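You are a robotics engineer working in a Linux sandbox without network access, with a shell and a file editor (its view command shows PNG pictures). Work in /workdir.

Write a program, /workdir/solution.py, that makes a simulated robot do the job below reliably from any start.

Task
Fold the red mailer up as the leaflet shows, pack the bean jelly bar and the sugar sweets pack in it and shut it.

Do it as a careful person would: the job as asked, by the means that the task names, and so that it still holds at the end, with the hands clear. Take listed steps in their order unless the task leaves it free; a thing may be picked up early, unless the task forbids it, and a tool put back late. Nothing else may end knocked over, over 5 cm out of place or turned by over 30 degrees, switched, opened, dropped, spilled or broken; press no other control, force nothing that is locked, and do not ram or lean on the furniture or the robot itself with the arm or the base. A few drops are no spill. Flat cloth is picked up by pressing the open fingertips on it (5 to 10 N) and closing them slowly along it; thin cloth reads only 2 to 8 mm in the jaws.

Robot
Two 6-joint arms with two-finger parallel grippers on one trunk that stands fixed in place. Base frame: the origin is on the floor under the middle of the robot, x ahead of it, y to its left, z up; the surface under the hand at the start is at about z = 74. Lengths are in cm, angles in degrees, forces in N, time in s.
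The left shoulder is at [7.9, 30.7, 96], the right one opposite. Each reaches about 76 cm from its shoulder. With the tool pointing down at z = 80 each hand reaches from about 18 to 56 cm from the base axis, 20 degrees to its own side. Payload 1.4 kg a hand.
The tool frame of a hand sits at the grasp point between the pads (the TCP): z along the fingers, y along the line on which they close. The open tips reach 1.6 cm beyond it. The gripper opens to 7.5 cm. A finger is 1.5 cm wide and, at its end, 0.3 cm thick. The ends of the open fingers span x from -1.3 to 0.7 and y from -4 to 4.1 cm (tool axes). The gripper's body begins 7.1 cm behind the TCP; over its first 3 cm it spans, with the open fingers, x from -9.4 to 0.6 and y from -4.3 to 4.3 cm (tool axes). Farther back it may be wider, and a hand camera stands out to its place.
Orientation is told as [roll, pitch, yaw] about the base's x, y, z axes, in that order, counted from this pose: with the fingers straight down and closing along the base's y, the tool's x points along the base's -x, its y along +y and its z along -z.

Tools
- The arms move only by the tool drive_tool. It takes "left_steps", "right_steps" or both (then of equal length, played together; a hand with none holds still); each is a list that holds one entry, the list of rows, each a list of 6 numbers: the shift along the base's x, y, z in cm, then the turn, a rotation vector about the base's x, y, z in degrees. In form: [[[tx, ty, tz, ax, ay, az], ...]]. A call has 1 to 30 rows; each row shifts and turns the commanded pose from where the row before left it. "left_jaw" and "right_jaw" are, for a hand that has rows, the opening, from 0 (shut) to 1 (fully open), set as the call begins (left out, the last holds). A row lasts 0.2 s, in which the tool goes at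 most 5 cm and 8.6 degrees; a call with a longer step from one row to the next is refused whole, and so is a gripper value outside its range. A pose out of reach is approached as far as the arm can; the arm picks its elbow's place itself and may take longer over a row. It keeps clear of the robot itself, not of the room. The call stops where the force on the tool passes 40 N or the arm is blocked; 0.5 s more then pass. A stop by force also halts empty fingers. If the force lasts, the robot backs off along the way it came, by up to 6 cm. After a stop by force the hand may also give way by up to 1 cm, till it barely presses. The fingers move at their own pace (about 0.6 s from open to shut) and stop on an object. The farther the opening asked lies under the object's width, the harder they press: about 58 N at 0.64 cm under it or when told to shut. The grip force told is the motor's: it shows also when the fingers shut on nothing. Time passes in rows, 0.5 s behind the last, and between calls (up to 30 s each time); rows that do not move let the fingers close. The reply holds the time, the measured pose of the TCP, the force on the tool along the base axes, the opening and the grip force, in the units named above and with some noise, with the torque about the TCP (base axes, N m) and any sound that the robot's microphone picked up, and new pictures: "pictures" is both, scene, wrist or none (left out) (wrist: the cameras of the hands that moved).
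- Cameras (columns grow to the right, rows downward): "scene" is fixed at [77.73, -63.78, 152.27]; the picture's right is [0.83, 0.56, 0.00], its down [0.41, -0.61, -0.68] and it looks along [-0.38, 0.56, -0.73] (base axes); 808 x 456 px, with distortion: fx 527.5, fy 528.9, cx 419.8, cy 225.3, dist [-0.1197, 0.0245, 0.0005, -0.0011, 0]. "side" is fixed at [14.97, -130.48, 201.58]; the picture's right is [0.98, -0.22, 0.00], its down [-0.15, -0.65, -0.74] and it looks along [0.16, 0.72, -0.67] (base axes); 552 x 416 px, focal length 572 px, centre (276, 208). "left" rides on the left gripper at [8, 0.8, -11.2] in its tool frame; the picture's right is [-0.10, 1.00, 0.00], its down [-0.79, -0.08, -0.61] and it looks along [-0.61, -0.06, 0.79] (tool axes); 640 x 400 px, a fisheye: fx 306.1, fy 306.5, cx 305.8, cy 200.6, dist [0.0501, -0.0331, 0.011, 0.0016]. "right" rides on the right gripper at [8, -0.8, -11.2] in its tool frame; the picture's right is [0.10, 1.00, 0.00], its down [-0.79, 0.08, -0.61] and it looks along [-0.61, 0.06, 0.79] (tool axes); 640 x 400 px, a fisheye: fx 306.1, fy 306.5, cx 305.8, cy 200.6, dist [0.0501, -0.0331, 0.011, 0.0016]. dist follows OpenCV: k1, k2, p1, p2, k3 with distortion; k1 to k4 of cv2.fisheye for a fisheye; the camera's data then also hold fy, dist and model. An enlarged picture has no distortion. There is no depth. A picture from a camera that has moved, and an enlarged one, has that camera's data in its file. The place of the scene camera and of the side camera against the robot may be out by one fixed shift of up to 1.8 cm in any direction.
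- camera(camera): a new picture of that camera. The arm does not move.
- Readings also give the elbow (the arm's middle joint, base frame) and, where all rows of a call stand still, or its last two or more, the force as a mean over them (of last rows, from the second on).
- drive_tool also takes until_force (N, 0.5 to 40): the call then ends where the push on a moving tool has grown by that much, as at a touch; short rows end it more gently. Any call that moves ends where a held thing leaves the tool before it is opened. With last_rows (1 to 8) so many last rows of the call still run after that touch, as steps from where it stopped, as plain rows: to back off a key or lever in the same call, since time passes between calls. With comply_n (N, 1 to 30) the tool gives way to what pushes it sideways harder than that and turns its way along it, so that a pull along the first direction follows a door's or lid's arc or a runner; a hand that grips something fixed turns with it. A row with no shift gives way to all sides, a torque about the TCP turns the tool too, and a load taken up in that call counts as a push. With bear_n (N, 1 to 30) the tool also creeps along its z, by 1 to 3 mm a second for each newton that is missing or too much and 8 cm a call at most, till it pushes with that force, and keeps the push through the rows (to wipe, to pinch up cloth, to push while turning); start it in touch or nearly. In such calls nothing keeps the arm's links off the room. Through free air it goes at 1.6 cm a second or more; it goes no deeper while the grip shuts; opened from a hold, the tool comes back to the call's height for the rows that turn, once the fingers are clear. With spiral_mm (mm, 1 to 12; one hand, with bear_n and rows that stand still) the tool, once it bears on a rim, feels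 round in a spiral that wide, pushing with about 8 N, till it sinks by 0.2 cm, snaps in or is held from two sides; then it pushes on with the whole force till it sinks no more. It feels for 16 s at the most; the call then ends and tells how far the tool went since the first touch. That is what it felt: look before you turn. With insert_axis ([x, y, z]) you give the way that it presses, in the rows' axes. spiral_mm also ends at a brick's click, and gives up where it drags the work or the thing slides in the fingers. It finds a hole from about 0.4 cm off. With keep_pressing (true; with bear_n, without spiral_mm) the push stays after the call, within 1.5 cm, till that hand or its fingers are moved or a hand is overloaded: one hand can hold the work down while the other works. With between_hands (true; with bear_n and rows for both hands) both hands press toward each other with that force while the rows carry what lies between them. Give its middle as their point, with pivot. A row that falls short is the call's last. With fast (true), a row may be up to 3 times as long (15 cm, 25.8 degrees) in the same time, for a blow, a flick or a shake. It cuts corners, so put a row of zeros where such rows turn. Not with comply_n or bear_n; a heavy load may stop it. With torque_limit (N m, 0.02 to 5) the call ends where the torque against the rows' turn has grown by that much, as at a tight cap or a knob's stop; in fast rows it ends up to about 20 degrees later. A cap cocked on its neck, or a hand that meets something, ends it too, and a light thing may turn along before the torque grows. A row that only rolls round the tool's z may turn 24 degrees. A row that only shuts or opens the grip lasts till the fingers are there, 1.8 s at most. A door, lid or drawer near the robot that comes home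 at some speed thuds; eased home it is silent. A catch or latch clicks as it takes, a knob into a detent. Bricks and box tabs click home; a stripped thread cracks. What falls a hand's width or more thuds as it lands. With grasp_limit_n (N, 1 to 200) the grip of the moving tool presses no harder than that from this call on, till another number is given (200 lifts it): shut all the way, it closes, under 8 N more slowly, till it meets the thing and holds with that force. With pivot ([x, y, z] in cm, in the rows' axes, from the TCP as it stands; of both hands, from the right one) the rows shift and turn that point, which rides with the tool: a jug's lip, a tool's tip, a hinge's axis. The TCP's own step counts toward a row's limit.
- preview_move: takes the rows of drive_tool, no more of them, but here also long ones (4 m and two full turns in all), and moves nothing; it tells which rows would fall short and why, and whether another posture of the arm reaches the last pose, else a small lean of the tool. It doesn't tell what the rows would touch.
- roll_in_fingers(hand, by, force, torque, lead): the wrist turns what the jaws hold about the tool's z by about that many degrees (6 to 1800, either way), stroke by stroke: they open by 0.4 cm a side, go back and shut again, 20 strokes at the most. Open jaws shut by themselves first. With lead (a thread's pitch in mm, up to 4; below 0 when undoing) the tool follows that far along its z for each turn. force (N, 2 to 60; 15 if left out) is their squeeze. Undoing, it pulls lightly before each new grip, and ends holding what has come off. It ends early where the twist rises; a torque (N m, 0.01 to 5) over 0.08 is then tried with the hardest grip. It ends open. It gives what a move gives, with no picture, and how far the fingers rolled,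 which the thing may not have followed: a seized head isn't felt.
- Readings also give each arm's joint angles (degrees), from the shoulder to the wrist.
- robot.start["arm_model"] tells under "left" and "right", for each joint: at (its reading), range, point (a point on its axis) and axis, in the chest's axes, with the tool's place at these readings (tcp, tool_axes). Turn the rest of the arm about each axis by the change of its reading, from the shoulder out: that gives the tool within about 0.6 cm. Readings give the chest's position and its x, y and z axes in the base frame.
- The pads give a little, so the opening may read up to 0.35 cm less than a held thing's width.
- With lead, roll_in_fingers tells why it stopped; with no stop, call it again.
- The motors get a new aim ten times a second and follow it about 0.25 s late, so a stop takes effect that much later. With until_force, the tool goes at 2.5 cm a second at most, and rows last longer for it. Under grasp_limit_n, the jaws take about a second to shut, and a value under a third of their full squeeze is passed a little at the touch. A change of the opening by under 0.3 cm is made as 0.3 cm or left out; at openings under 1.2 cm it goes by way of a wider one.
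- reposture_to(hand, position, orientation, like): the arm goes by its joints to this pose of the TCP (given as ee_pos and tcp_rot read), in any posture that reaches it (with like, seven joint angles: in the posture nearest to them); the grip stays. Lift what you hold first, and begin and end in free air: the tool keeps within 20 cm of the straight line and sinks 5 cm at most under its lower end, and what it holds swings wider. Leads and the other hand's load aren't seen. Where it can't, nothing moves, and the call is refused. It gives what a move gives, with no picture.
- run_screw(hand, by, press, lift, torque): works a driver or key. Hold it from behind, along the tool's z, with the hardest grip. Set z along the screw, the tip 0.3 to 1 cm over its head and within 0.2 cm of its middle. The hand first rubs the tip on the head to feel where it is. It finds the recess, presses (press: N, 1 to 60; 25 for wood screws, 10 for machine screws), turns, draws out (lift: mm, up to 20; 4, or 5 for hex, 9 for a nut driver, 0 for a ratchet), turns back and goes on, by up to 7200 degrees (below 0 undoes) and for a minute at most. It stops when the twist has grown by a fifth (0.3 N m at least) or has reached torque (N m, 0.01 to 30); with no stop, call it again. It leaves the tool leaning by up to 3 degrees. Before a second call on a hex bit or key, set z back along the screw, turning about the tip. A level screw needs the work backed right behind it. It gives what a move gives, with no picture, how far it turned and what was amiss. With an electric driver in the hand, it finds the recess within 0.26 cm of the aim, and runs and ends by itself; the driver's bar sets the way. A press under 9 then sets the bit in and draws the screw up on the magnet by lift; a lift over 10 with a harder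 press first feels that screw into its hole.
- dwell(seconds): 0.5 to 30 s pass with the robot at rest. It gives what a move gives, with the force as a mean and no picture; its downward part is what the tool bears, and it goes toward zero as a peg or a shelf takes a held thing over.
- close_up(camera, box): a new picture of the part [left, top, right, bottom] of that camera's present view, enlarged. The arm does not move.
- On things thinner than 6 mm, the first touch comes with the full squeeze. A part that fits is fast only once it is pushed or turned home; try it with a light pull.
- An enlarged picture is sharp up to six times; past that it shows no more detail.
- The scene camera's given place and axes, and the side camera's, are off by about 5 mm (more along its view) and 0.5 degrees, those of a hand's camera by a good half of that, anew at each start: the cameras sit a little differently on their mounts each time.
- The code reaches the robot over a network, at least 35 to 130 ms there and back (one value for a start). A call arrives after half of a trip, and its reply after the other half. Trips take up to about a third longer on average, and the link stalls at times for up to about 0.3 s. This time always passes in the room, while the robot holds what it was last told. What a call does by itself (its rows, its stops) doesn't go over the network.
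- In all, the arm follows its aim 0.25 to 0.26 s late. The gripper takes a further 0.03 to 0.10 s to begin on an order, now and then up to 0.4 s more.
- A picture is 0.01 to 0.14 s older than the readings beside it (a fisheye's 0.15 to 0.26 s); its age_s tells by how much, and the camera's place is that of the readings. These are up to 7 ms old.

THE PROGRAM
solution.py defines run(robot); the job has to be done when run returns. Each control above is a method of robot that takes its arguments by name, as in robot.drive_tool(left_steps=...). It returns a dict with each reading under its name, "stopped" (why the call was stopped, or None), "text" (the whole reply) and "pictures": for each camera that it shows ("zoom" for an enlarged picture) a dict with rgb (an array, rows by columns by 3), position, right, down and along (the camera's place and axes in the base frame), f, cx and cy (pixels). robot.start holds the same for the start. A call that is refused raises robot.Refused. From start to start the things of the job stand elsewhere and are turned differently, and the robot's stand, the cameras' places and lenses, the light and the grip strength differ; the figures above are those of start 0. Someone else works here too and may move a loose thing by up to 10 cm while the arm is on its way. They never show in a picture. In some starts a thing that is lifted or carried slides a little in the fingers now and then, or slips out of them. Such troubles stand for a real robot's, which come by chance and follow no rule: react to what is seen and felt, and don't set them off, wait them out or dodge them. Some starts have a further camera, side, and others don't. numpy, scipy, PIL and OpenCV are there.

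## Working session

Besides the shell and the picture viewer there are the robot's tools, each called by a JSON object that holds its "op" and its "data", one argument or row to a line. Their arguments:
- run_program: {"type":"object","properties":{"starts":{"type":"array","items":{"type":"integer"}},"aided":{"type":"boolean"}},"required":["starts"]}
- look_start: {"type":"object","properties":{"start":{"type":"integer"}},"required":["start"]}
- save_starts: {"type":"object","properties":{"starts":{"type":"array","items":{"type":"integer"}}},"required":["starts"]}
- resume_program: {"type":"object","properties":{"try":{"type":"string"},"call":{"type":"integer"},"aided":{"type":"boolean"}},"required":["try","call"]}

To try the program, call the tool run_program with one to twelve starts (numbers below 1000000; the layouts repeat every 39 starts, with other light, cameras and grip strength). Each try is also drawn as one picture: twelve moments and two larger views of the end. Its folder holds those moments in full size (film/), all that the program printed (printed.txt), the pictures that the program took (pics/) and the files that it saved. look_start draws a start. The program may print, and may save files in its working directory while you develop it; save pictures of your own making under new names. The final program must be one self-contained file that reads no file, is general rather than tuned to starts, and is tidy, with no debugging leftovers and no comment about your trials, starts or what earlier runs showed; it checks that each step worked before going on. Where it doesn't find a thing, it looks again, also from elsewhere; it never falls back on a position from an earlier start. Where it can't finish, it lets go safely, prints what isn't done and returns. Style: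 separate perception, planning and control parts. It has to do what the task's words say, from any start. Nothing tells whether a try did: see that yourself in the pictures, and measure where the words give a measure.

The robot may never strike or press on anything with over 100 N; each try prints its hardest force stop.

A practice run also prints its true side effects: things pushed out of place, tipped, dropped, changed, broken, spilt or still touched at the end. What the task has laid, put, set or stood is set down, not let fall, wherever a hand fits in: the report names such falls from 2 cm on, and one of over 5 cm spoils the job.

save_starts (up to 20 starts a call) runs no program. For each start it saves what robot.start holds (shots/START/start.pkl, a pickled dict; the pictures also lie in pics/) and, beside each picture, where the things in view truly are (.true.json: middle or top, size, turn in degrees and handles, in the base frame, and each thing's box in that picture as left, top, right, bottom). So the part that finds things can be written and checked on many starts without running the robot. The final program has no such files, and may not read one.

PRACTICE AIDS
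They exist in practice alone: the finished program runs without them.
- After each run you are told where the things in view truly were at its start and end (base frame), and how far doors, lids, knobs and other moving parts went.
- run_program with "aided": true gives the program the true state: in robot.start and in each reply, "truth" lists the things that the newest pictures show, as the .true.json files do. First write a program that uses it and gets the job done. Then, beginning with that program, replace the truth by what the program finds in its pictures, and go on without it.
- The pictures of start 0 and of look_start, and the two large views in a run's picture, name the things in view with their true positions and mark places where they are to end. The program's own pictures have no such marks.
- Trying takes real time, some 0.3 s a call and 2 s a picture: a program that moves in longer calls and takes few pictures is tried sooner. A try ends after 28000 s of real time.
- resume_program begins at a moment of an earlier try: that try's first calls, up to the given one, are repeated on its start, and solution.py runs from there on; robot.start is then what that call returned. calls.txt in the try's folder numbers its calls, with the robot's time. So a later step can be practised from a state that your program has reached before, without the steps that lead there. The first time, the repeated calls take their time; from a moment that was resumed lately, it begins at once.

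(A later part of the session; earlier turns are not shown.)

```bash
cd /workdir; cat dev/d_shape.py dev/e_track.py
```

```text
# ----------------------------------------------------------------------------
# Shapes for keeping clear: the arms as balls (x, y, z, radius), the card as flat panels
# ----------------------------------------------------------------------------
FINGER_BALLS = np.array([
    [0.0, 0.15, 1.1, 0.55], [-0.1, 0.25, 0.0, 0.65], [-1.3, 0.25, -0.2, 0.6], [-0.1, 0.45, -1.5, 0.7],
    [-1.4, 0.45, -1.6, 0.7], [-2.7, 0.45, -1.7, 0.7], [-0.3, 0.7, -3.2, 0.9], [-2.2, 0.7, -3.3, 0.9],
    [-4.0, 0.7, -3.4, 0.9], [-0.6, 1.1, -5.2, 1.2], [-3.0, 1.1, -5.2, 1.2], [-5.5, 1.1, -5.2, 1.2],
    [-8.2, 1.1, -6.2, 1.2]])
BODY_BALLS = np.array(
    [[x, y, -8.0, 1.5] for x in (-0.8, -3.2, -5.6, -8.0) for y in (-2.9, 0.0, 2.9)]
    + [[-4.4, 0.0, z, 3.1] for z in (-11.0, -14.0, -17.0, -19.0)]
    + [[x, 0.0, -12.0, 1.4] for x in (0.0, 2.0, 4.0, 6.0)] + [[8.6, 0.0, -12.0, 2.4]])
FINGERS = slice(0, 2 * len(FINGER_BALLS))
HAND = slice(0, 2 * len(FINGER_BALLS) + len(BODY_BALLS))
BEAM = vec(-12.0, -42.0, 83.0), vec(12.5, 42.0, 89.5)
FOOTING = vec(-12.0, -45.0, 60.0), vec(16.0, 45.0, 84.0)
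MAST = np.array([[0.0, 0.0, z, 3.5] for z in range(90, 135, 3)])


def robot_balls(side, tool, gap):
    """The balls of a hand and its arm: fingers, gripper, wrist, forearm, upper arm."""
    fingers = np.vstack([(FINGER_BALLS + [0, gap / 2, 0, 0]) * [1, s, 1, 1] for s in (1, -1)])
    hand = np.vstack([fingers, BODY_BALLS])
    hand[:, :3] = apply(tool, hand[:, :3])
    shoulder, elbow, knuckle, wrist = forward(side, backward(side, tool)[0])[1]
    motor = unit(np.cross(np.cross(EZ, wrist - ARM_ROOT[side]), knuckle - wrist))
    arm = [[*(wrist + motor * d), 3.4] for d in (3.0, 6.0)] + [[*(knuckle + motor * 4.0), 4.0]]
    for a, b, count, radius in ((wrist, knuckle, 2, 3.6), (knuckle, elbow, 7, 4.2), (elbow, shoulder, 6, 4.8)):
        arm += [[*(a + (b - a) * k / count), radius] for k in range(count)]
    return np.vstack([hand, arm])


def ball_gap(a, b):
    d = np.linalg.norm(a[:, None, :3] - b[None, :, :3], axis=2)
    return float(np.min(d - a[:, None, 3] - b[None, :, 3]))


def box_gap(balls, low, high):
    outside = np.maximum(np.maximum(low - balls[:, :3], balls[:, :3] - high), 0.0)
    return float(np.min(np.linalg.norm(outside, axis=1) - balls[:, 3]))


def trunk_gap(balls):
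    """Room between a hand with its wrist and the robot's own beam and mast."""
    near = balls[:HAND.stop + 6]
    return min(box_gap(near, *BEAM), box_gap(near, *FOOTING), ball_gap(near, MAST))


def panel_borders(outline):
    """Half planes (nx, ny, offset) that bound a panel."""
    hull = cv2.convexHull(outline.astype(np.float32)).reshape(-1, 2).astype(float)
    along = np.roll(hull, -1, 0) - hull
    normals = np.column_stack([along[:, 1], -along[:, 0]]) / np.linalg.norm(along, axis=1)[:, None]
    normals *= np.sign(np.sum(normals * (hull - hull.mean(0)), axis=1))[:, None]
    return np.column_stack([normals, np.sum(normals * hull, axis=1)])


BORDERS = {name: panel_borders(panel.outline) for name, panel in PANELS.items()}


def beyond_panel(name, flat):
    """How far points of the blank's plane lie outside a panel (below 0: inside)."""
    border = BORDERS[name]
    return np.max(flat[..., :2] @ border[:, :2].T - border[:, 2], axis=-1)


def card_gap(balls, frames, names):
    least = np.inf
    for name in names:
        local = apply(inverse(frames[name]), balls[:, :3])
        d = np.hypot(np.maximum(beyond_panel(name, local), 0.0), local[:, 2] - CARD / 2)
        least = min(least, float(np.min(d - balls[:, 3])) - CARD / 2)
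    return least


def cast_on_card(eye, rays, frames):
    """For each ray the number of the first panel that it meets (-1: none) and the distance."""
    first, reach = np.full(len(rays), -1), np.full(len(rays), np.inf)
    for k, name in enumerate(PANELS):
        back = inverse(frames[name])
        origin, local = apply(back, eye), rays @ back[:3, :3].T
        t = (CARD / 2 - origin[2]) / np.where(np.abs(local[:, 2]) < 1e-6, 1e-6, local[:, 2])
        hit = (t > 0) & (t < reach) & (beyond_panel(name, origin + local * t[:, None]) < 0)
        first[hit], reach[hit] = k, t[hit]
    return first, reach


def hidden_by_robot(eye, rays, reach, balls, margin):
    """Which rays pass through an arm, the mast or the beam before they have gone their reach."""
    balls = np.vstack([balls, MAST])
    towards = balls[:, :3] - eye
    t = rays @ towards.T
    miss = np.sum(towards ** 2, axis=1) - t ** 2
    hidden = np.any((miss < (balls[:, 3] + margin) ** 2) & (t > 0) & (t < reach[:, None] + balls[:, 3]), axis=1)
    steps = np.where(np.abs(rays) < 1e-9, 1e-9, rays)
    a, b = (BEAM[0] - margin - eye) / steps, (BEAM[1] + margin - eye) / steps
    enter, leave = np.minimum(a, b).max(1), np.maximum(a, b).min(1)
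    return hidden | ((enter < leave) & (enter > 0) & (enter < reach))


# ----------------------------------------------------------------------------
# Perception: one estimate holds the errors of the arms and cameras and the
# state of the mailer, and is fitted to the card's edges in the pictures
# ----------------------------------------------------------------------------
ARM_DOUBT = np.r_[[4.0] * 6, [1.5] * 3, [0.6] * 2, [0.3] * 3, [0.25] * 3]
FIXED_DOUBT = np.r_[[0.5] * 3, [1.0] * 3]
TUNE_AT = {"left": slice(0, 17), "right": slice(17, 34), "scene": slice(34, 40), "side": slice(40, 46)}
TUNES = 46
STATES = TUNES + 6 + len(HINGES)
HINGE_AT = {name: TUNES + 6 + k for k, name in enumerate(HINGES)}
SHAKE = np.r_[[0.2] * 3, [0.1] * 3]
NAMES = list(PANELS)


def lineage(name):
    return [] if name == "floor" else lineage(PANELS[name].parent) + [name]


def edge_marks(spacing=0.6):
    """Points along the cut edges and creases: panel number, place, outward normal."""
    marks = []
    for k, panel in enumerate(PANELS.values()):
        for a, b in zip(panel.outline, np.roll(panel.outline, -1, 0)):
            count = max(1, int(round(np.linalg.norm(b - a) / spacing)))
            t = unit(b - a)
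            marks += [[k, *(a + (b - a) * (i + 0.5) / count), t[1], -t[0]] for i in range(count)]
    marks = np.array(marks)
    level = np.zeros((len(marks), 1))
    return marks[:, 0].astype(int), np.hstack([marks[:, 1:3], level + CARD / 2]), np.hstack([marks[:, 3:], level])


MARK_PANEL, MARK_POINT, MARK_NORMAL = edge_marks()
CARRIED_BY = np.array([[hinge in lineage(name) for hinge in HINGES] for name in NAMES])


def sample(image, pixels):
    """Values of an image at a two-dimensional array of pixels."""
    pixels = pixels.astype(np.float32)
    return cv2.remap(image, pixels[..., 0], pixels[..., 1], cv2.INTER_LINEAR, borderMode=cv2.BORDER_REPLICATE)


class View(Picture):
    """A picture with the readings of its moment and the measures that edges are found in."""

    def __init__(self, camera, data, reply):
        super().__init__(data)
        self.camera = camera
        self.joints = {side: read_joints(reply, side) for side in SIDES}
        self.gaps = {side: reply[side + "_finger_gap"] for side in SIDES}
        if camera in SIDES:
            self.mount = inverse(read_pose(reply, camera)) @ self.pose
        smooth = cv2.GaussianBlur(self.rgb.astype(np.float32), (0, 0), 0.7)
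        red, green = smooth[..., 0], smooth[..., 1]
        self.redness = (red - green) / (red + green + 12.0)
        self.shade = np.log(smooth + 8.0)


class Estimate:
    def __init__(self):
        self.tune = np.zeros(TUNES)
        self.pose = np.eye(4)
        self.angles = dict.fromkeys(HINGES, 0.0)
        self.cov = np.diag(np.r_[ARM_DOUBT, ARM_DOUBT, FIXED_DOUBT, FIXED_DOUBT, np.full(STATES - TUNES, 0.01)] ** 2)

    # -- the arms and cameras as they truly stand
    def footing(self, side, tune):
        t = tune[TUNE_AT[side]]
        return frame(None, t[6:9]) @ turn_about(vec(35.0, 0.0, 74.0), vec(t[9], t[10], 0.0))

    def tool(self, side, joints, tune=None):
        tune = self.tune if tune is None else tune
        return self.footing(side, tune) @ forward(side, joints + tune[TUNE_AT[side]][:6])[0]

    def joints_for(self, side, tool):
        """The joint readings at which the tool truly has this pose, and their slack."""
        q, slack = backward(side, inverse(self.footing(side, self.tune)) @ tool)
        q = q - self.tune[TUNE_AT[side]][:6]
        return q, min(slack, backward(side, forward(side, q)[0])[1], q[2] - FOREARM_BEND - 10.0)

    def eye(self, view, tune=None):
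        tune = self.tune if tune is None else tune
        t = tune[TUNE_AT[view.camera]][-6:]
        given = view.mount if view.camera in SIDES else view.pose
        pose = frame(rotvec(t[:3]) @ given[:3, :3], given[:3, 3] + t[3:])
        return self.tool(view.camera, view.joints[view.camera], tune) @ pose if view.camera in SIDES else pose

    def screening_balls(self, view):
        balls = []
        for side in SIDES:
            own = robot_balls(side, self.tool(side, view.joints[side]), view.gaps[side])
            balls.append(own[:HAND.stop - 5] if side == view.camera else own)
        return np.vstack(balls)

    # -- the mailer
    def frames(self, **changes):
        return panel_frames(self.pose, {**self.angles, **changes})

    def loosen(self, shift=0.0, yaw=0.0, lift=0.0, **hinges):
        """Admit that the mailer may have moved by so much since it was last seen."""
        extra = np.zeros(STATES)
        extra[TUNES:TUNES + 6] = shift, shift, lift, 4.0 * lift, 4.0 * lift, yaw
        for name, doubt in hinges.items():
            extra[HINGE_AT[name]] = doubt
        self.cov = self.cov + np.diag(extra ** 2)

    def moved(self, step):
        """Pose and hinge angles after a step of the state."""
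        pose = frame(rotvec(step[TUNES + 3:TUNES + 6]) @ self.pose[:3, :3], self.pose[:3, 3] + step[TUNES:TUNES + 3])
        return pose, {name: angle + step[HINGE_AT[name]] for name, angle in self.angles.items()}

    def eye_twists(self, view, tune):
        """Turn (radians) and shift of a camera for a unit of each of its errors."""
        eye = self.eye(view, tune)
        twists = np.zeros((6, TUNES))
        for k in range(TUNES)[TUNE_AT[view.camera]]:
            D = (self.eye(view, tune + 0.01 * np.eye(TUNES)[k]) @ inverse(eye) - np.eye(4)) / 0.01
            twists[:, k] = D[2, 1], D[0, 2], D[1, 0], *D[:3, 3]
        return twists

    def fit(self, views, rounds=9):
        """Fit the state to the card's edges in some views; returns for each (edges expected, edges matched)."""
        size = STATES + 6 * len(views)
        prior = np.zeros((size, size))
        prior[:STATES, :STATES] = np.linalg.inv(self.cov)
        prior[STATES:, STATES:] = np.diag(np.tile(SHAKE, len(views)) ** -2.0)
        spread = np.linalg.inv(prior)
        twists = [self.eye_twists(view, self.tune) for view in views]
        screens = [self.screening_balls(view) for view in views]
        x = np.zeros(size)
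        for turn in range(rounds):
            pose, angles = self.moved(x)
            frames = panel_frames(pose, angles)
            rows, offsets, widths, owners = [], [], [], []
            for k, view in enumerate(views):
                own = slice(STATES + 6 * k, STATES + 6 * k + 6)
                eye = self.eye(view, self.tune + x[:TUNES])
                eye = frame(rotvec(x[own][:3]) @ eye[:3, :3], eye[:3, 3] + x[own][3:])
                edges = Edges(view, eye, frames, screens[k])
                J = np.zeros((len(edges.points), size))
                J[:, :TUNES] = -edges.wrench @ twists[k]
                J[:, TUNES:STATES] = edges.mailer_slopes(frames)
                J[:, own] = -edges.slopes_about(eye[:3, 3])
                doubt = np.sqrt(np.sum((J @ spread) * J, axis=1))
                width = np.clip(2.5 * doubt, 3.0, 60.0) * 0.62 ** turn + 2.5
                rows.append(J), widths.append(width), offsets.append(edges.search(width))
                owners.append(np.full(len(J), k))
            J, offset, width, owner = (np.concatenate(part) for part in (rows, offsets, widths, owners))
            found = np.isfinite(offset)
            offset = np.nan_to_num(offset)
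            step = np.zeros(size)
            for _ in range(6):
                weight = found / (1 + ((offset - J @ step) / (0.3 * width)) ** 2) ** 2 / (0.4 * width) ** 2
                information = prior + J.T @ (J * weight[:, None])
                step = np.linalg.solve(information, J.T @ (weight * offset) - prior @ x)
            x += step
        matched = found & (np.abs(offset - J @ step) < 1.3)
        self.pose, self.angles = self.moved(x)
        self.tune = self.tune + x[:TUNES]
        self.cov = np.linalg.inv(information)[:STATES, :STATES]
        return [(int(np.sum(owner == k)), int(np.sum(matched & (owner == k)))) for k in range(len(views))]


class Edges:
    """The card's edges that a camera should see, for one state of the mailer."""

    def __init__(self, view, eye, frames, screens):
        self.view = view
        stack = np.array([frames[name] for name in NAMES])[MARK_PANEL]
        middle = np.einsum("nij,nj->ni", stack[:, :3, :3], MARK_POINT) + stack[:, :3, 3]
        outward = np.einsum("nij,nj->ni", stack[:, :3, :3], MARK_NORMAL)
        face, origin = stack[:, :3, 2], eye[:3, 3]
        reach = np.linalg.norm(middle - origin, axis=1)
        rays = (middle - origin) / reach[:, None]
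        across = np.cross(rays, np.cross(outward, face))
        across /= np.linalg.norm(across, axis=1)[:, None] + 1e-9
        across *= np.sign(np.sum(across * outward, axis=1))[:, None]
        points = middle + face * (CARD / 2 * np.sign(np.sum(across * face, axis=1)))[:, None]
        pixels = view.project(points, eye)
        keep = ((pixels > 5).all(1) & (pixels < [view.width - 6, view.height - 6]).all(1)
                & (rays @ eye[:3, 2] > 0.3))
        keep[keep] = ~hidden_by_robot(origin, rays[keep], reach[keep], screens, 0.3)
        index = np.flatnonzero(keep)
        probe = np.maximum(4.0 * reach[index] / view.focal[0], 0.45)[:, None] * across[index]
        inner = middle[index] - 0.1 * outward[index] - origin
        outer = points[index] + probe - origin
        both = np.vstack([inner, outer])
        first, depth = cast_on_card(origin, both / np.linalg.norm(both, axis=1)[:, None], frames)
        seen = first[:len(index)] == MARK_PANEL[index]
        index = index[seen & (first[len(index):] < 0)]
        self.panel, self.points, self.pixels = MARK_PANEL[index], points[index], pixels[index]
        slope = np.stack([view.project(self.points + 0.01 * axis, eye) - self.pixels for axis in np.eye(3)], 2) / 0.01
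        along = np.einsum("nij,nj->ni", slope, np.cross(outward, face)[index])
        normal = np.column_stack([along[:, 1], -along[:, 0]]) / (np.linalg.norm(along, axis=1)[:, None] + 1e-9)
        self.normal = normal * np.sign(np.einsum("ni,nij,nj->n", normal, slope, across[index]))[:, None]
        push = np.einsum("ni,nij->nj", self.normal, slope)
        self.wrench = np.hstack([np.cross(self.points, push), push])

    def slopes_about(self, centre):
        """Pixels that each edge moves for a degree about each axis through a point, and for a cm along it."""
        push = self.wrench[:, 3:]
        return np.hstack([np.radians(np.cross(self.points - centre, push)), push])

    def mailer_slopes(self, frames):
        whole = self.slopes_about(frames["floor"][:3, 3])
        columns = [whole[:, 3:], whole[:, :3]]
        for k, name in enumerate(HINGES):
            axis, point = frames[name][:3, :3] @ PANELS[name].axis, apply(frames[name], PANELS[name].point)
            turn = np.radians(self.wrench @ np.r_[axis, np.cross(point, axis)])
            columns.append((turn * CARRIED_BY[self.panel, k])[:, None])
        return np.hstack(columns)

    def search(self, width):
        """How far along its normal each edge lies in the picture (nan: not found)."""
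        if not len(width):
            return np.zeros(0)
        half = np.ceil(width.max()) + 3.0
        s = np.arange(-half, half + 0.1, 0.5)
        lines = self.pixels[:, None] + s[None, :, None] * self.normal[:, None]
        red, shade = sample(self.view.redness, lines), sample(self.view.shade, lines)
        inside, outside = red[:, :-12], red[:, 12:]
        brighter = shade[:, 12:, 1] - shade[:, :-12, 1]
        likely = (inside > 0.25) & (inside - outside > 0.17) & (brighter > 0.1)
        steep = shade[:, 7:-5, 1] - shade[:, 5:-7, 1] + red[:, 5:-7] - red[:, 7:-5]
        s = s[6:-6]
        score = steep * likely * np.exp(-0.5 * (s / width[:, None]) ** 2) * (np.abs(s) <= width[:, None])
        best = np.clip(score.argmax(1), 1, len(s) - 2)
        rows = np.arange(len(best))
        a, b, c = (steep[rows, best + k] for k in (-1, 0, 1))
        fine = np.clip(0.25 * (a - c) / np.minimum(a - 2 * b + c, -1e-6), -0.25, 0.25)
        return np.where(score.max(1) > 0.03, s[best] + fine, np.nan)
```

```bash
cd /workdir; cat dev/f_plan.py dev/g_hands.py
```

```text
# ----------------------------------------------------------------------------
# Planning: the hands' routes for each fold. They are written for the right
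# hand in the mailer's frame and mirrored for the left one. Moments are in N cm.
# ----------------------------------------------------------------------------
TABLE = 74.0
WANTED_ROOM = 2.5
OPENING = 7.5
GRASP = vec(0.0, 0.0, 0.0)
BALL, BALL_RADIUS = vec(0.0, 0.0, 1.15), 0.45
NOTHING = (0.0, 0.0, 0.0)
FRONTWARD = (0.0, -1.0, 0.0)
SPRING_BACK = 21.0
CREASE_SET = (0.0, 20.0, 34.0, 100.0, 170.0), (0.0, 5.0, 14.0, 54.0, 90.0)
YIELD = {"front": 44.0, "back": 44.0, "lid": 40.0, "tuck": 38.0, "side": 22.0, "rim": 12.0, "wing": 13.0, "ear": 12.0}
OTHER = {"left": "right", "right": "left"}
TAG = {"left": "L", "right": "R"}


class Goal:
    """A true pose of the tool, and the force and moment that a point of the tool is to give there."""

    def __init__(self, pose, force=NOTHING, point=TIP, moment=NOTHING):
        self.pose, self.point = pose, point
        self.force, self.moment = np.asarray(force, float), np.asarray(moment, float)

    def shifted(self, shift):
        return Goal(frame(None, shift) @ self.pose, point=self.point)

    def drawn_back(self, distance):
        return self.shifted(-distance * self.pose[:3, 2])

    def giving(self, force=NOTHING, moment=NOTHING, point=None):
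        return Goal(self.pose, force, self.point if point is None else point, moment)


class Stage:
    """The frame of the mailer or of one of its panels, with x towards one hand's own side."""

    def __init__(self, pose, side):
        self.sign = -MIRROR[side]
        self.axes, self.origin = pose[:3, :3] * [self.sign, 1.0, 1.0], pose[:3, 3]

    def goal(self, place, along, camera, point=TIP, force=NOTHING):
        """The goal that brings a point of the tool to a place, with its fingers and its camera in given directions."""
        R = tool_axes(self.axes @ along, self.axes @ camera)
        point = point * [1.0, self.sign, 1.0]
        return Goal(frame(R, self.origin + self.axes @ place - R @ point), self.axes @ force, point)


def parked(side):
    m = MIRROR[side]
    return Goal(frame(rotvec(-20.0 * m * EZ) @ TOOL_DOWN, vec(30.0, 32.0 * m, 97.0)))


class Room:
    """What one arm has to keep clear of: the table, the mailer, other things, the trunk and the other arm."""

    def __init__(self, estimate, side, gap, other, obstacles):
        self.side, self.gap, self.other, self.obstacles = side, gap, other, obstacles
        self.estimate, self.frames = estimate, estimate.frames()

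    def at(self, tool):
        balls = robot_balls(self.side, tool, self.gap)
        return min(card_gap(balls, self.frames, PANELS), trunk_gap(balls), ball_gap(balls, self.other),
                   np.min(balls[:, 2] - balls[:, 3]) - TABLE, self.estimate.joints_for(self.side, tool)[1] / 2 + 1.0,
                   *(box_gap(balls, low, high) for low, high in self.obstacles))

    def shortfall(self, poses, worst):
        """By how much a way along joint paths comes nearer to things than is wanted, or than its ends are."""
        q = [backward(self.side, pose)[0] for pose in poses]
        path = [forward(self.side, a + (b - a) * s)[0] for a, b in zip(q, q[1:])
                for s in np.linspace(0, 1, 3 + int(np.abs(b - a).max() / 5))]
        ends = [(self.at(pose), pose[:3, 3]) for pose in (poses[0], poses[-1])]
        short = 0.0
        for tool in path:
            wanted = min(WANTED_ROOM, *(room + 0.25 * np.linalg.norm(tool[:3, 3] - p) for room, p in ends))
            short = max(short, wanted - self.at(tool))
            if short >= worst:
                break
        return short

    def way(self, start, goal):
        random = np.random.default_rng(0)
        best, least = [], self.shortfall([start, goal.pose], np.inf)
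        for attempt in range(150):
            if least < 0.2 + 0.005 * attempt:
                break
            shares = [random.uniform(0.2, 0.8)] if attempt % 3 == 0 else random.uniform((0, 0.6), (0.4, 1))
            vias = []
            for share in shares:
                via = blend(blend(start, goal.pose, share), parked(self.side).pose, random.uniform(0, 1) ** 2)
                shift = random.normal((0.0, MIRROR[self.side], 1.5), 1.0) * (1.5 + attempt / 40)
                vias.append(frame(None, shift) @ via)
            short = self.shortfall([start, *vias, goal.pose], least)
            if short < least:
                best, least = vias, short
        return [Goal(via) for via in best] + [goal]


def lid_down_pose(pose, angle):
    """The mailer's pose when its floor is turned up by an angle about the back crease."""
    back = PANELS["back"]
    return pose @ turn_about(back.point, -back.axis * angle)


def hold_on_back_wall(pose, side):
    return Stage(pose, side).goal((4.0, 12.0, CARD), (-0.8, -0.68, -1.0), (1.0, -0.14, 0.0))


def hold_on_floor(pose, side):
    return Stage(pose, side).goal((4.15, -0.8, CARD), (-0.15, 0.42, -1.0), (-0.36, -0.93, 0.0))


class Flap:
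    """A flap that is taken up by its free edge with the outer pad of the open hand."""

    def __init__(self, stage, hinge, outward, length, strength, camera, gap=OPENING):
        self.stage, self.hinge, self.outward, self.camera = stage, vec(*hinge), outward, camera
        self.length, self.load, self.gap = length, strength / length, gap

    def goal(self, angle, lean, depth=0.0, inward=0.0, upward=0.0, short=0.0):
        """The pad on the edge with its tip a depth below it, or the tip on the face once the flap is steep."""
        along = -sind(lean) * self.outward - cosd(lean) * EZ
        radial = cosd(angle) * self.outward + sind(angle) * EZ
        place = self.hinge + self.length * radial + depth * (along if angle + lean < 90 else -radial)
        pad = TIP + EY * self.gap / 2 * np.sign(np.cross(along, self.camera) @ self.outward)
        return self.stage.goal(place + short * self.outward, along, self.camera, pad,
                               upward * EZ - inward * self.outward)

    def bent(self, angle, rest):
        return self.load * np.clip((angle - rest) / SPRING_BACK, 0.0, 1.0) + 0.3

    def pushed(self, angle, lean, depth, across, along):
        """A goal with forces across the flap and along it towards its crease."""
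        return self.goal(angle, lean, depth, along * cosd(angle) + across * sind(angle),
                         across * cosd(angle) - along * sind(angle))

    def friction_lift(self, squeeze, top=36.0, lean=8.0):
        """Press on the table, slide against the flat edge and take it up, pushing along the card all the way."""
        route = [self.goal(0, lean, 0, 0, -6, 1.2), self.goal(0, lean, 0, 2, -6), self.goal(0, lean, 0, squeeze + 1, -5)]
        for a in np.linspace(0.0, top, 8):
            route.append(self.pushed(a, lean, 0, self.bent(a, 0.0), squeeze * np.interp(a, (30.0, 60.0), (1.0, 0.5))))
        return route

    def scoop(self, rest, top):
        """Set the tip under a raised edge and push the flap up to an angle."""
        depth = float(np.clip(self.length * sind(rest) - 0.2, 0.0, 1.8))

        def lean(a):
            return np.interp(a, (25.0, 70.0), (15.0, 45.0))
        route = [self.goal(rest, lean(rest), depth, short=3.0), self.goal(rest, lean(rest), depth)]
        for a in np.linspace(rest, top, 2 + int((top - rest) / 9))[1:]:
            slope = max(lean(a), 90.0 - a) if a + lean(a) < 90 else 90.0 - a
            push = self.bent(a, rest) * self.length / (self.length - depth)
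            route.append(self.goal(a, lean(a), np.interp(a, (35.0, 55.0), (depth, 1.8)), push * cosd(slope) + 1.0 * (a < 45),
                                   push * sind(slope)))
        return route


def floor_flap(pose, side):
    return Flap(Stage(pose, side), (2.6, HALF_DEPTH, 0.0), -EY, HALF_DEPTH + LID_Y, YIELD["back"], -EX)


def side_flap(pose, side):
    return Flap(Stage(pose, side), (HALF_WIDTH, -1.0, 0.0), EX, INNER_END - HALF_WIDTH, YIELD["side"], FRONTWARD, 3.6)


def inner_flap(pose, side, rise=0.0):
    return Flap(Stage(pose, side), (RIM_X, -1.0, rise), EX, INNER_END - RIM_X, YIELD["side"], FRONTWARD)


def turn_over(pose, side, rest):
    """Take the raised inner wall right over the outer one. Pushing level bends the first of the two creases."""
    route = [inner_flap(pose, side).goal(rest, 8, 1.0, short=short) for short in (2.5, 0.0)]
    for a in np.linspace(rest, 172.0, 16)[1:]:
        flap = inner_flap(pose, side, np.interp(a, (rest, rest + 20.0, 90.0, 130.0), (0.0, 1.3, 1.3, 0.4)))
        depth = np.interp(a, (60.0, 110.0), (1.0, 2.6))
        across = flap.bent(a, rest) * np.interp(a, (75.0, 110.0), (1.0, 1.5))
        along = min(7.0, across * np.tan(np.radians(max(95.0 - a, 0.0))))
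        route.append(flap.pushed(a, np.interp(a, (60.0, 120.0), (8.0, 45.0)), depth, across, along))
    return route


def outer_flap(pose, side):
    return Flap(Stage(pose, side), (HALF_WIDTH, -1.0, 0.0), EX, 6.6, YIELD["side"], FRONTWARD)


def front_grip(frames, side):
    return Stage(frames["front"], side).goal((3.2, -10.9, CARD / 2), EY, EX, GRASP)


def front_swing(pose, side, floor, front, loaded=True):
    """The grip on the front wall, with the floor at an angle on the back crease and the front crease bent."""
    frames = panel_frames(lid_down_pose(pose, floor), {"front": front})
    goal = front_grip(frames, side)
    foot = apply(inverse(goal.pose) @ pose, PANELS["back"].point)
    bearing = YIELD["front"] / (2 * HALF_DEPTH * cosd(floor)) if loaded else 0.0
    return goal.giving(-bearing * EZ, point=foot)


def set_after(angle):
    """The angle that a crease springs back to from a bend."""
    return float(np.interp(angle, *CREASE_SET))


def strain(angle, rest):
    """The share of its yield moment that a crease gives at an angle."""
    bend = max(float(np.interp(rest, *CREASE_SET[::-1])), rest + 20.0)
    return float(np.clip((angle - rest) / (bend - rest), 0.0, 1.0))


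def seen_from(side, angles):
    """Hinge angles as the right hand's plans name them."""
    swap = {"L": "R", "R": "L"} if side == "left" else {}
    return {name[:-1] + swap.get(name[-1], name[-1]): angle for name, angle in angles.items()}


def attitude(keys, at):
    """Directions of the fingers and of the camera between keys of (value, lean in x, lean in y, camera's bearing)."""
    keys = np.array(keys, float)
    x, y, bearing = (np.interp(at, keys[:, 0], keys[:, k]) for k in (1, 2, 3))
    return vec(x, y, -1.0), vec(sind(bearing), -cosd(bearing), 0.0)


class Push:
    """The shut fingertips take a flap round its crease, pressing on a spot of its outer face."""

    def __init__(self, hinge, spot, strength, keys, touched=None):
        self.hinge, self.spot, self.keys, self.touched = hinge, vec(*spot, 0.0), keys, touched or hinge
        panel = PANELS[hinge]
        self.force = strength / np.linalg.norm(np.cross(self.spot - panel.point, panel.axis))

    def goal(self, pose, side, angles, angle, load=0.0):
        flap = panel_frames(np.eye(4), {**seen_from(side, angles), self.hinge: angle})[self.touched]
        along, camera = attitude(self.keys, angle)
        overhang = np.tan(np.arcsin(np.clip(-unit(along) @ flap[:3, 2], 0.0, 0.7)))
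        place = apply(flap, self.spot - (BALL_RADIUS + 2.3 * overhang) * EZ)
        return Stage(pose, side).goal(place, along, camera, BALL, load * self.force * flap[:3, 2])


EAR_PUSH = {
    "front": Push("front_earR", (14.9, -9.8), YIELD["ear"],
                  [(-15, -0.1, 0.35, -62), (70, -0.7, 0.31, -48), (156, -1.04, -0.05, -55)]),
    "back": Push("back_earR", (14.9, 9.8), YIELD["ear"],
                 [(-15, -0.9, -0.07, -33), (70, -1.0, 0.1, -62), (156, -1.0, 0.65, -80)])}


def ear_grip(pose, side, wall, angle, ear):
    """A grip on the upper corner of an ear, by which its wall is drawn upright."""
    back = 1.0 if wall == "back" else -1.0
    frames = panel_frames(np.eye(4), {wall: angle, wall + "_earR": ear})
    lean = (42.0 if wall == "back" else 17.0) - back * (92.0 - angle)
    place = apply(frames[wall + "_earR"], (15.2, 10.5 * back, CARD / 2))
    return Stage(pose, side).goal(place, (0.0, sind(lean), -cosd(lean)), FRONTWARD, vec(-0.3, 0.0, 0.6))


NUDGE = {
    "back": Push("back", (12.8, 17.0), 14.0, [(40, -0.9, -0.07, -33), (100, -0.9, 0.1, -45)], "wingR"),
    "front": Push("front", (9.0, -11.6), 16.0, [(40, -0.5, 0.35, 90), (100, -0.5, 0.2, 90)])}


def roll_up(pose, side, outer, bend=None, force=NOTHING):
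    """One fingertip on the outer wall; with a bend, the other one on the inner wall: the goal and the opening."""
    rim = min(0.95 * (bend or 0.0), 80.0)
    frames = panel_frames(np.eye(4), {"outerR": outer, "rimR": rim, "innerR": (bend or 0.0) - rim})
    spot = apply(frames["outerR"], (HALF_WIDTH + np.interp(bend or 0.0, (85.0, 125.0), (5.1, 2.8)), -1.0, 0.0))
    span = OPENING * unit(EX - EZ)
    if bend:
        span = spot - apply(frames["innerR"], (INNER_X + 4.0, -1.0, 0.0))
    elif outer < 45.0:
        spot = apply(frames["outerR"], (RIM_X + 0.2, -1.0, 0.0)) - 1.4 * unit(EX + EZ)
    if span[2] > 0.0 or (bend or 0.0) > 150.0:
        span[2] = min(span[2], 0.0) * (bend < 170.0)
    gap = float(np.linalg.norm(span))
    along = vec(span[2], 0.45 * gap, -span[0])
    return Stage(pose, side).goal(spot, along, FRONTWARD, TIP - EY * gap / 2, force), gap


def roll_over(pose, side, outer, rim, inner, reach, lean, force=NOTHING, gap=None, y=-1.0):
    """One fingertip turns the inner wall over while the other finger backs the outer wall: the goal and the opening."""
    frames = panel_frames(np.eye(4), {"outerR": outer, "rimR": rim, "innerR": inner})
    spot = apply(frames["innerR"], (INNER_X + reach, y, 0.0))
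    if gap is None:
        gap = HALF_WIDTH + CARD / 2 - spot[0]
    thickness = np.interp(outer + rim + inner, (150.0, 200.0), (0.3, 0.0))
    corner = 0.5 * np.interp(outer + rim + inner, (100.0, 150.0, 210.0, 260.0), (0.0, 1.0, 1.0, 0.0))
    point = TIP + vec(corner, gap / 2 + thickness, 0.0)
    return Stage(pose, side).goal(spot, (-sind(lean), 0.55, -cosd(lean)), FRONTWARD, point, force), gap


def hold_at_ears(pose, side, out=0.0):
    """The fingertips on the floor with the ends of both ears between them."""
    return Stage(pose, side).goal((EAR_X + out, 0.5, CARD), (0.0, 0.62, -1.0), FRONTWARD, TIP + 0.5 * EX)


def straddle(pose, side, z, gap, down=0.0, y=-0.3):
    """The fingers on both sides of a side wall, the outer one along its face, with their tips at a height."""
    place = (HALF_WIDTH + CARD / 2 - gap / 2, y, z)
    return Stage(pose, side).goal(place, (0.0, 0.55, -1.0), FRONTWARD, TIP + 0.5 * EX, -down * EZ)


def under_side(pose, side, x, z, force=NOTHING):
    """The outer fingertip at a place under the side flap, the hand leaning far out."""
    return Stage(pose, side).goal((x, -1.0, z), (-1.15, 0.15, -1.0), FRONTWARD, TIP - EY * OPENING / 2, force)


def raise_side(pose, side, outer, load):
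    flap = panel_frames(np.eye(4), {"outerR": outer, "rimR": 28.0})
    x, _, z = apply(flap["innerR"], (INNER_X + 1.4, 0.0, 0.0))
    return under_side(pose, side, x, z, 2.8 * load * flap["outerR"][:3, 2])


def tuck_grip(frames, side):
    return Stage(frames["tuck"], side).goal((3.0, TUCK_END - 2.0, CARD / 2), (-0.6, -1.0, 0.0), EX, GRASP)


WING_PUSH = Push("wingR", (13.7, 19.6), YIELD["wing"],
                 [(-15, -2.0, -0.05, -47), (80, -1.5, 0.3, -27), (168, -0.3, 1.67, -41)])
TUCK_PUSH = Push("tuck", (1.0, TUCK_Y + 3.5), YIELD["tuck"], [(30, -0.25, 0.4, 35), (108, -0.37, 1.2, 70)])


def item_grip(pose, side, lean=0.15):
    """Across an item, whose frame lies under its middle with x along it."""
    return Stage(pose, side).goal((0.0, 0.0, 0.45), (-lean, 0.0, -1.0), EX)


def tuck_swing(pose, side, angles, angle, load):
    """The grip on the tuck flap as it is bent, bearing down through the upright lid."""
    frames = panel_frames(pose, {**angles, "lid": 2.0, "tuck": angle})
    goal = tuck_grip(frames, side)
    crease = apply(inverse(goal.pose) @ frames["tuck"], (0.0, TUCK_Y, CARD / 2))
    moment = load * YIELD["tuck"]
    return goal.giving(pose[:3, :3] @ vec(0.0, moment / 13.0, -10.0), moment * pose[:3, 0], crease)


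# ----------------------------------------------------------------------------
# Control: moves to true poses, with a lead for the force to push with and for the joints' friction
# ----------------------------------------------------------------------------
JOINT_FRICTION = vec(0.2, 0.65, 0.3, 0.35, 0.35, 0.3)


class Hands:
    def __init__(self, robot, estimate):
        self.robot, self.estimate, self.reply = robot, estimate, robot.start
        self.sent, self.rest, self.lead, self.slip = {}, {}, {}, {}
        self.clicks = 0
        for side in SIDES:
            self.anchor(side)

    def anchor(self, side):
        self.sent[side] = read_pose(self.reply, side)
        self.rest[side] = backward(side, self.sent[side])[0]
        self.lead[side], self.slip[side] = np.zeros(6), np.zeros(6)

    def joints(self, side):
        return backward(side, read_pose(self.reply, side))[0]

    def pose(self, side):
        return self.estimate.tool(side, self.joints(side))

    def aim(self, side):
        return self.estimate.tool(side, self.rest[side])

    def gap(self, side):
        return self.reply[side + "_finger_gap"]

    def balls(self, side):
        return robot_balls(side, self.pose(side), self.gap(side))

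    def pushing(self, side, point=TIP):
        """The force that a point of the tool pushes with, reckoned from how far the joints trail their aim."""
        q = self.joints(side)
        trail = backward(side, self.sent[side])[0] - q - self.slip[side]
        per_newton = np.column_stack([joint_lead(side, q, axis, point) for axis in np.eye(3)])
        return np.linalg.lstsq(per_newton / JOINT_FRICTION[:, None], trail / JOINT_FRICTION, rcond=None)[0]

    def move(self, routes, step=1.0, jaws=None, by_joints=False, hold=0, **options):
        """Move each hand through its goals, all in step; returns why it was stopped, or None."""
        routes = {side: route if isinstance(route, list) else [route] for side, route in routes.items()}
        states = {side: [(self.rest[side], self.lead[side], self.slip[side])] for side in routes}
        for leg in zip(*routes.values()):
            ways = {side: self.way(side, states[side][-1], goal, by_joints) for side, goal in zip(routes, leg)}
            count = max(self.rows_needed(side, way, step) for side, way in ways.items())
            for side, way in ways.items():
                for k in range(count):
                    q, lead = way((k + 1) / count)
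                    before, _, slip = states[side][-1]
                    states[side].append((q, lead, np.clip(slip + 2.0 * (q - before), -JOINT_FRICTION, JOINT_FRICTION)))
        return self.send({side: rows[1:] + rows[-1:] * hold for side, rows in states.items()}, jaws or {}, options)

    def way(self, side, state, goal, by_joints):
        q0, lead0, _ = state
        q1 = self.estimate.joints_for(side, goal.pose)[0]
        lead1 = joint_lead(side, q1, goal.force, goal.point, goal.moment)
        start = self.estimate.tool(side, q0)

        def at(s):
            q = q0 + (q1 - q0) * s if by_joints else self.estimate.joints_for(side, blend(start, goal.pose, s))[0]
            return q, lead0 + (lead1 - lead0) * s
        return at

    @staticmethod
    def rows_needed(side, way, step):
        poses = [forward(side, sum(way(s)))[0] for s in np.linspace(0, 1, 7)]
        rows = np.array([row_between(a, b) for a, b in zip(poses, poses[1:])])
        turn = min(6.5, 4.0 * step)
        need = max(np.linalg.norm(rows[:, :3], axis=1).max() / step, np.linalg.norm(rows[:, 3:], axis=1).max() / turn)
        return max(1, int(np.ceil(6 * need - 0.01)))

    def send(self, states, jaws, options):
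        poses = {side: [forward(side, sum(state))[0] for state in rows] for side, rows in states.items()}
        total = len(next(iter(states.values())))
        for begin in range(0, total, 30):
            end = min(begin + 30, total)
            call = dict(options)
            for side in states:
                chain = [self.sent[side]] + poses[side][begin:end]
                call[side + "_steps"] = [[row_between(a, b).tolist() for a, b in zip(chain, chain[1:])]]
                if side in jaws:
                    call[side + "_jaw"] = float(np.clip(jaws[side] / OPENING, 0.0, 1.0))
                self.sent[side] = chain[-1]
                self.rest[side], self.lead[side], self.slip[side] = states[side][end - 1]
            self.reply = self.robot.drive_tool(**call)
            self.clicks += "click" in self.reply["text"]
            trouble = self.reply["stopped"] or ("out of reach" in self.reply["text"] and "out of reach")
            if trouble:
                for side in states:
                    self.anchor(side)
                if self.reply["stopped"] and len(states) == 1:
                    self.bear_again(OTHER[next(iter(states))])
                return trouble
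        return None

    def bear_again(self, side):
        """A stop takes the lead off the resting hand too; give it back."""
        rest, lead, slip = self.rest[side], self.lead[side], self.slip[side]
        self.anchor(side)
        if np.any(lead):
            start = self.rest[side]
            self.send({side: [(start + (rest - start) * s, lead * s, slip * s) for s in np.linspace(0.2, 1.0, 5)]}, {}, {})

    def behind(self, side, goal):
        """The newtons that a push lacks, told by how far its point trails the goal."""
        way, q = unit(goal.force), self.joints(side)
        eased = forward(side, q + joint_lead(side, q, way, goal.point))[0]
        give = way @ (apply(eased, goal.point) - apply(forward(side, q)[0], goal.point))
        return float(way @ (apply(goal.pose, goal.point) - apply(self.pose(side), goal.point)) / give)

    def push(self, side, route, spare, extra=0.0, step=1.0):
        """Push through goals one at a time, mending the planned force by up to some newtons as the card answers."""
        for goal in route:
            extra = float(np.clip(extra, -np.linalg.norm(goal.force), spare))
            trouble = self.move({side: goal.giving(goal.force + extra * unit(goal.force))}, step)
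            if trouble:
                return None
            extra += 0.6 * self.behind(side, goal)
        return extra

    def give(self, side, point):
        """How far a point of the tool moves for a newton of lead along each axis."""
        q = self.joints(side)
        here = apply(forward(side, q)[0], point)
        return np.column_stack([apply(forward(side, q + joint_lead(side, q, axis, point))[0], point) - here
                                for axis in np.eye(3)])

    def miss(self, side, goal):
        return apply(goal.pose, goal.point) - apply(self.pose(side), goal.point)

    def steer(self, side, route, spare, extra=NOTHING, step=0.8):
        """Go through goals one at a time, mending the planned force in any direction so that the point keeps to them."""
        for goal in route:
            extra = unit(extra) * min(np.linalg.norm(extra), spare)
            self.move({side: goal.giving(goal.force + extra)}, step, hold=1)
            extra = extra + 0.6 * np.linalg.solve(self.give(side, goal.point), self.miss(side, goal))
        return extra

    def travel(self, side, goal, gap=None, obstacles=()):
        """Go through free air to a goal, round whatever is in the way."""
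        gap = self.gap(side) if gap is None else gap
        room = Room(self.estimate, side, max(gap, self.gap(side)), self.balls(OTHER[side]), obstacles)
        return self.move({side: room.way(self.aim(side), goal)}, step=4.0, by_joints=True, jaws={side: gap})

    def wait(self, sides, rows=2, jaws=None, **options):
        states = {side: [(self.rest[side], self.lead[side], self.slip[side])] * rows for side in sides}
        return self.send(states, jaws or {}, options)

    def grip(self, side, opening, force=200):
        return self.wait([side], 3, {side: opening}, grasp_limit_n=force)

    def settle(self, *sides, tries=2):
        """Take out what friction or a load has left of the way."""
        for _ in range(tries):
            off = [side for side in sides
                   if np.linalg.norm(apply(self.pose(side), TIP) - apply(self.aim(side), TIP)) > 0.15]
            if not off:
                return
            for side in off:
                self.slip[side] = self.slip[side] + np.clip(self.rest[side] - self.joints(side), -1.0, 1.0)
            self.wait(off)


def row_between(a, b):
    return np.r_[b[:3, 3] - a[:3, 3], turn_of(b[:3, :3] @ a[:3, :3].T)]
```

```bash
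cd /workdir; cat dev/t_dev.py
```

```text
# dev-only helpers
import pickle, os
LOG = open('log.txt', 'a')
def log(*a):
    def f(x):
        if isinstance(x, np.ndarray): return np.round(x, 2).tolist()
        if isinstance(x, (float, np.floating)): return round(float(x), 2)
        if isinstance(x, dict): return ' '.join(f'{k}={f(v)}' for k, v in x.items())
        if isinstance(x, (list, tuple)): return [f(v) for v in x]
        return x
    print(*[f(x) for x in a], file=LOG, flush=True)
TRUE_NAMES = {'inner wall': 'inner', 'front ear': 'front_ear', 'back ear': 'back_ear', 'wall top': 'rim', 'outer wall': 'outer', 'front wall': 'front', 'back wall': 'back', 'lid': 'lid', 'lid wing': 'wing', 'tuck flap': 'tuck'}
def short(n):
    w = n.split()[2:]; tag = {'left': 'L', 'right': 'R'}.get(w[0], '')
    return TRUE_NAMES[' '.join(w[1:] if tag else w)] + tag
class Spy:
    """wraps the robot: counts calls, notes truth and stops"""
    def __init__(self, robot):
        self.r = robot; self.start = robot.start; self.Refused = robot.Refused; self.n = 0; self.T = {}; self.fresh = {}; self.note(robot.start); self.last = robot.start; self.meta = []
    def note(self, r):
        for t in r.get('truth', []) or []:
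            if r.get('pictures') or t['name'] not in self.T: self.T[t['name']] = t; self.fresh[t['name']] = self.n
    def __getattr__(self, name):
        def call(**kw):
            r = getattr(self.r, name)(**kw); self.n += 1; self.note(r)
            if 'left_ee_pos' in r: self.last = r
            for line in r.get('text', '').split('\n'):
                if line.strip() and not line.startswith(('t:', 'left_', 'right_', 'chest', 'truth', 'stops so far')) and name not in ('camera', 'close_up', 'preview_move') and 'joints allow' not in line: log(f'  [{self.n}]', line[:220])
            for k, p in (r.get('pictures') or {}).items():
                self.meta.append(dict(n=self.n, key=k, camera=kw.get('camera', k), data={a: b for a, b in p.items() if a != 'rgb'}, reply={a: b for a, b in self.last.items() if a not in ('pictures', 'text', 'truth')}, truth=dict(self.T), fresh=dict(self.fresh)))
                pickle.dump(self.meta, open('meta.pkl', 'wb'))
            return r
        return call
def true_angles(T):
    return {short(n): t['now'] for n, t in T.items() if 'now' in t and n.startswith('red mailer')}
PIVOT_Y = {'back_ear': 9.86, 'front_ear': -9.86, 'wing': 19.35}
def true_pose(T, fresh=None, angles=None):
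    F = panel_frames(np.eye(4), angles or true_angles(T)); A, B = [], []; newest = max(fresh.values()) if fresh else 0
    for n, t in T.items():
        if 'now' in t and (not fresh or fresh[n] == newest) and short(n)[:5] in ('front', 'back', 'outer'):
            p = PANELS[short(n)]; c = p.point + EY * PIVOT_Y.get(p.name[:-1], 0)
            for d in (-5, 5): A.append(apply(F[p.name], c + d * p.axis)); B.append(vec(*t['pivot']) + d * vec(*t['axis']))
    if len(A) < 4: m = T['red mailer']; return flat_pose(*m['centre'][:2], 74.0, m['yaw'])
    A, B = np.array(A), np.array(B); R = Rotation.align_vectors(B - B.mean(0), A - A.mean(0))[0].as_matrix()
    P = frame(R, B.mean(0) - R @ A.mean(0))
    return flat_pose(P[0, 3], P[1, 3], 74.0, heading(R[:, 0])) if R[2, 2] > cosd(1.5) else P
def describe(P): return [P[0, 3], P[1, 3], P[2, 3], heading(P[:3, 0]) + 90, np.degrees(np.arccos(min(1, P[2, 2])))]

def facing(yaw=0, lean=0, lean_dir=0):
    return rotvec(-lean * vec(-sind(lean_dir), cosd(lean_dir), 0)) @ rotvec(EZ * yaw) @ TOOL_DOWN

class Dev:
    def __init__(self, robot, saved=None):
        self.robot = Spy(robot); self.est = Estimate(); self.hands = Hands(self.robot, self.est)
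        if saved:
            S = pickle.load(open(saved, 'rb')); self.est.__dict__.update(S['est']); self.hands.__dict__.update(S['hands'])
            self.robot.T, self.robot.fresh, self.robot.n = S['T'], S['fresh'], S['n']; self.fixed = {c: Picture(p) for c, p in S['pics'].items()}; self.pics = S['pics']
            return
        self.est.pose = true_pose(self.robot.T); self.est.loosen(.05, .5)
        self.pics = {c: p for c, p in robot.start['pictures'].items() if c in ('scene', 'side')}
        self.fixed = {c: Picture(p) for c, p in self.pics.items()}
        self.est.fit([View(c, robot.start['pictures'][c], robot.start) for c in self.fixed])
    def save(self, tag):
        self.hands.wait(SIDES, 1)
        pickle.dump(dict(est=self.est.__dict__, hands={k: v for k, v in self.hands.__dict__.items() if k not in ('robot', 'estimate', 'reply')}, T=self.robot.T, fresh=self.robot.fresh, n=self.robot.n, pics=self.pics), open(tag + '.pkl', 'wb'))
        log('SAVED', tag, 'call', self.robot.n)
    def view(self, c):
        return View(c, self.robot.camera(camera=c)['pictures'][c], self.hands.reply)
    def zoom(self, local, size, cam='scene'):
        pic = self.fixed[cam]; centre = apply(self.est.pose, local)
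        u = pic.project(centre); w = size * pic.focal[0] / np.linalg.norm(pic.pose[:3, 3] - centre); h = w * pic.height / pic.width
        b = [max(0, u[0] - w / 2), max(0, u[1] - h / 2), min(pic.width, u[0] + w / 2), min(pic.height, u[1] + h / 2)]
        return View(cam, self.robot.close_up(camera=cam, box=[int(v) for v in b])['pictures']['zoom'], self.hands.reply)
    def rep(self, tag, cam=None, local=(0, 2, 7), size=62):
        self.zoom(local, size, cam or self.cam)
        if getattr(self.robot.r, 'fake', 0) is True: return
        R = self.robot; first = R.n
        for more in ('side', 'left', 'right', None):
            new = {n: t for n, t in R.T.items() if R.fresh[n] >= first}
            stale = [k for k in self.watch if k not in true_angles(new)]
            if not stale or not more: break
            if more in self.fixed or more in SIDES: R.camera(camera=more)
        self.est.angles.update(true_angles(new))
        if sum(short(n)[:5] in ('front', 'back', 'outer') for n, t in new.items() if 'now' in t) > 1 or 'red mailer' in new: self.est.pose = true_pose(new, None, self.est.angles)
        if stale: tag += f' (unseen {stale})'
        log(f'[{R.n}] {tag}:', np.round(describe(self.est.pose), 1), {k: v for k, v in self.est.angles.items() if abs(v - getattr(self, 'told', {}).get(k, 0)) > 1.4})
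        self.told = {k: v if abs(v - getattr(self, 'told', {}).get(k, 0)) > 1.4 else getattr(self, 'told', {}).get(k, 0) for k, v in self.est.angles.items()}
    cam = 'scene'; watch = ('front', 'back')
    def where(self, side, point=TIP, M=None):
        M = self.est.pose if M is None else M
        return apply(inverse(M), apply(self.hands.pose(side), point)), self.hands.pushing(side, point) @ M[:3, :3]
    def park(self, *sides):
        for s in sides: self.hands.travel(s, parked(s))
    def calibrate(self):
        self.park(*SIDES)
        for s in SIDES:
            m = MIRROR[s]
            for p, yaw, lean, ld in (((28, 14, 90), -30, 0, 0), ((35, 8, 87), -100, 20, -90), ((42, 10, 88), -75, 35, -10), ((38, 2, 86), 20, 30, -60), ((30, 5, 85), 30, 10, 60), ((30, 20, 86), -40, 25, -120)):
                G = frame(facing(yaw * m, lean, ld * m), vec(p[0], p[1] * m, p[2]))
                self.hands.move({s: Goal(G)}, step=4, by_joints=True, hold=2)
                self.est.fit([self.view(s)])
            self.park(s)
    def approach(self, side, goal, gap, way=None):
        """come in from above and outside, and stop just short of a goal"""
        way = way or [goal.shifted([0, 0, 9]), goal.shifted([0, 0, .7])]
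        self.hands.travel(side, way[0], gap)
        self.hands.move({side: way[1:]}, step=2, hold=1); self.hands.settle(side)
    def press(self, side, goal, force=22):
        self.approach(side, goal, 0.0, [goal.drawn_back(4).shifted(.7 * EZ), goal.shifted(.7 * EZ)])
        self.hands.move({side: [goal, goal.giving(-force * EZ)]}, step=.8, hold=1)
    def leave(self, side, *shifts):
        g = Goal(self.hands.aim(side)); route = [g, g.shifted(.7 * EZ)]
        for s in shifts or (-4 * g.pose[:3, 2],): route.append(route[-1].shifted(s))
        self.hands.move({side: route}, step=2); self.park(side)
    def drag(self, target):
        h = self.hands
        for _ in range(4):
            P = self.est.pose; turn = wrap(heading(target[:3, 0]) - heading(P[:3, 0])); shift = target[:3, 3] - P[:3, 3]
            if abs(turn) < 5 and np.linalg.norm(shift) < 1.5: return
            turn = np.clip(turn + np.clip(2 * turn, -7, 7), -60, 60)
            def spots(u): return {s: P[:3, 3] + u * shift + 11.3 * MIRROR[s] * (rotvec(EZ * turn * (u - .5)) @ EY) + CARD * EZ for s in SIDES}
            def goals(u, down, pull):
                return {s: Stage(flat_pose(*spots(u)[s], -90), s).goal(NOTHING, (-.3, .1, -1), (.8, -.6, 0)).giving(pull * unit(spots(u + .01)[s] - spots(u)[s]) - down * EZ) for s in SIDES}
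            G = goals(0, 0, 0)
            h.move({s: G[s].shifted([0, 0, 8]) for s in SIDES}, step=4, by_joints=True, jaws=dict.fromkeys(SIDES, 0.0))
            h.move({s: G[s].shifted([0, 0, .7]) for s in SIDES}, step=2, hold=1); h.settle(*SIDES)
            legs = [G, goals(0, 5, 0)] + [goals(u, 5, 2.4) for u in np.linspace(0, 1, 7)]
            h.move({s: [g[s] for g in legs] for s in SIDES}, step=1.2, hold=2)
            if 0: log('  lag', [(apply(h.aim(s), TIP) - apply(h.pose(s), TIP)) for s in SIDES], [h.pushing(s) for s in SIDES])
            h.move({s: [Goal(h.pose(s), -5 * EZ), Goal(h.pose(s)), Goal(h.pose(s)).shifted([0, 0, 8])] for s in SIDES}, step=2)
            self.est.pose = flat_pose(*(P[:3, 3] + shift), heading(P[:3, 0]) + turn); self.rep('dragged')
    def fold(self, push, s, top, wait=3, steps=(), spare=3):
        h, est = self.hands, self.est; M = est.pose; name = seen_from(s, {push.hinge: 0}).popitem()[0]; A = dict(est.angles); rest = A[name]
        G = push.goal(M, s, A, rest - 15); self.watch = (name,)
        self.approach(s, G, 0.0, [G.drawn_back(6), G])
        a0 = rest; e = 0
        for t in (*steps, top):
            route = [push.goal(M, s, A, a, .02 + .8 * strain(a, rest)) for a in np.linspace(a0, t, 2 + int((t - a0) / 18))]
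            e = h.push(s, route + route[-1:], spare, e)
            if e is None: log('STOP'); e = 0
            est.angles[name] = a0 = t; self.rep(f'{name} at {t}'); log('    ', self.where(s, BALL, M), e)
        end = max(set_after(top), rest + 8)
        h.move({s: [push.goal(M, s, A, a, .6 * strain(a, end)) for a in np.linspace(top, end - 20, 7)[1:]]}, step=1.5, hold=1); est.angles[name] = end
        h.move({s: Goal(h.aim(s)).drawn_back(6)}, step=2); self.rep(f'{name} free')
```

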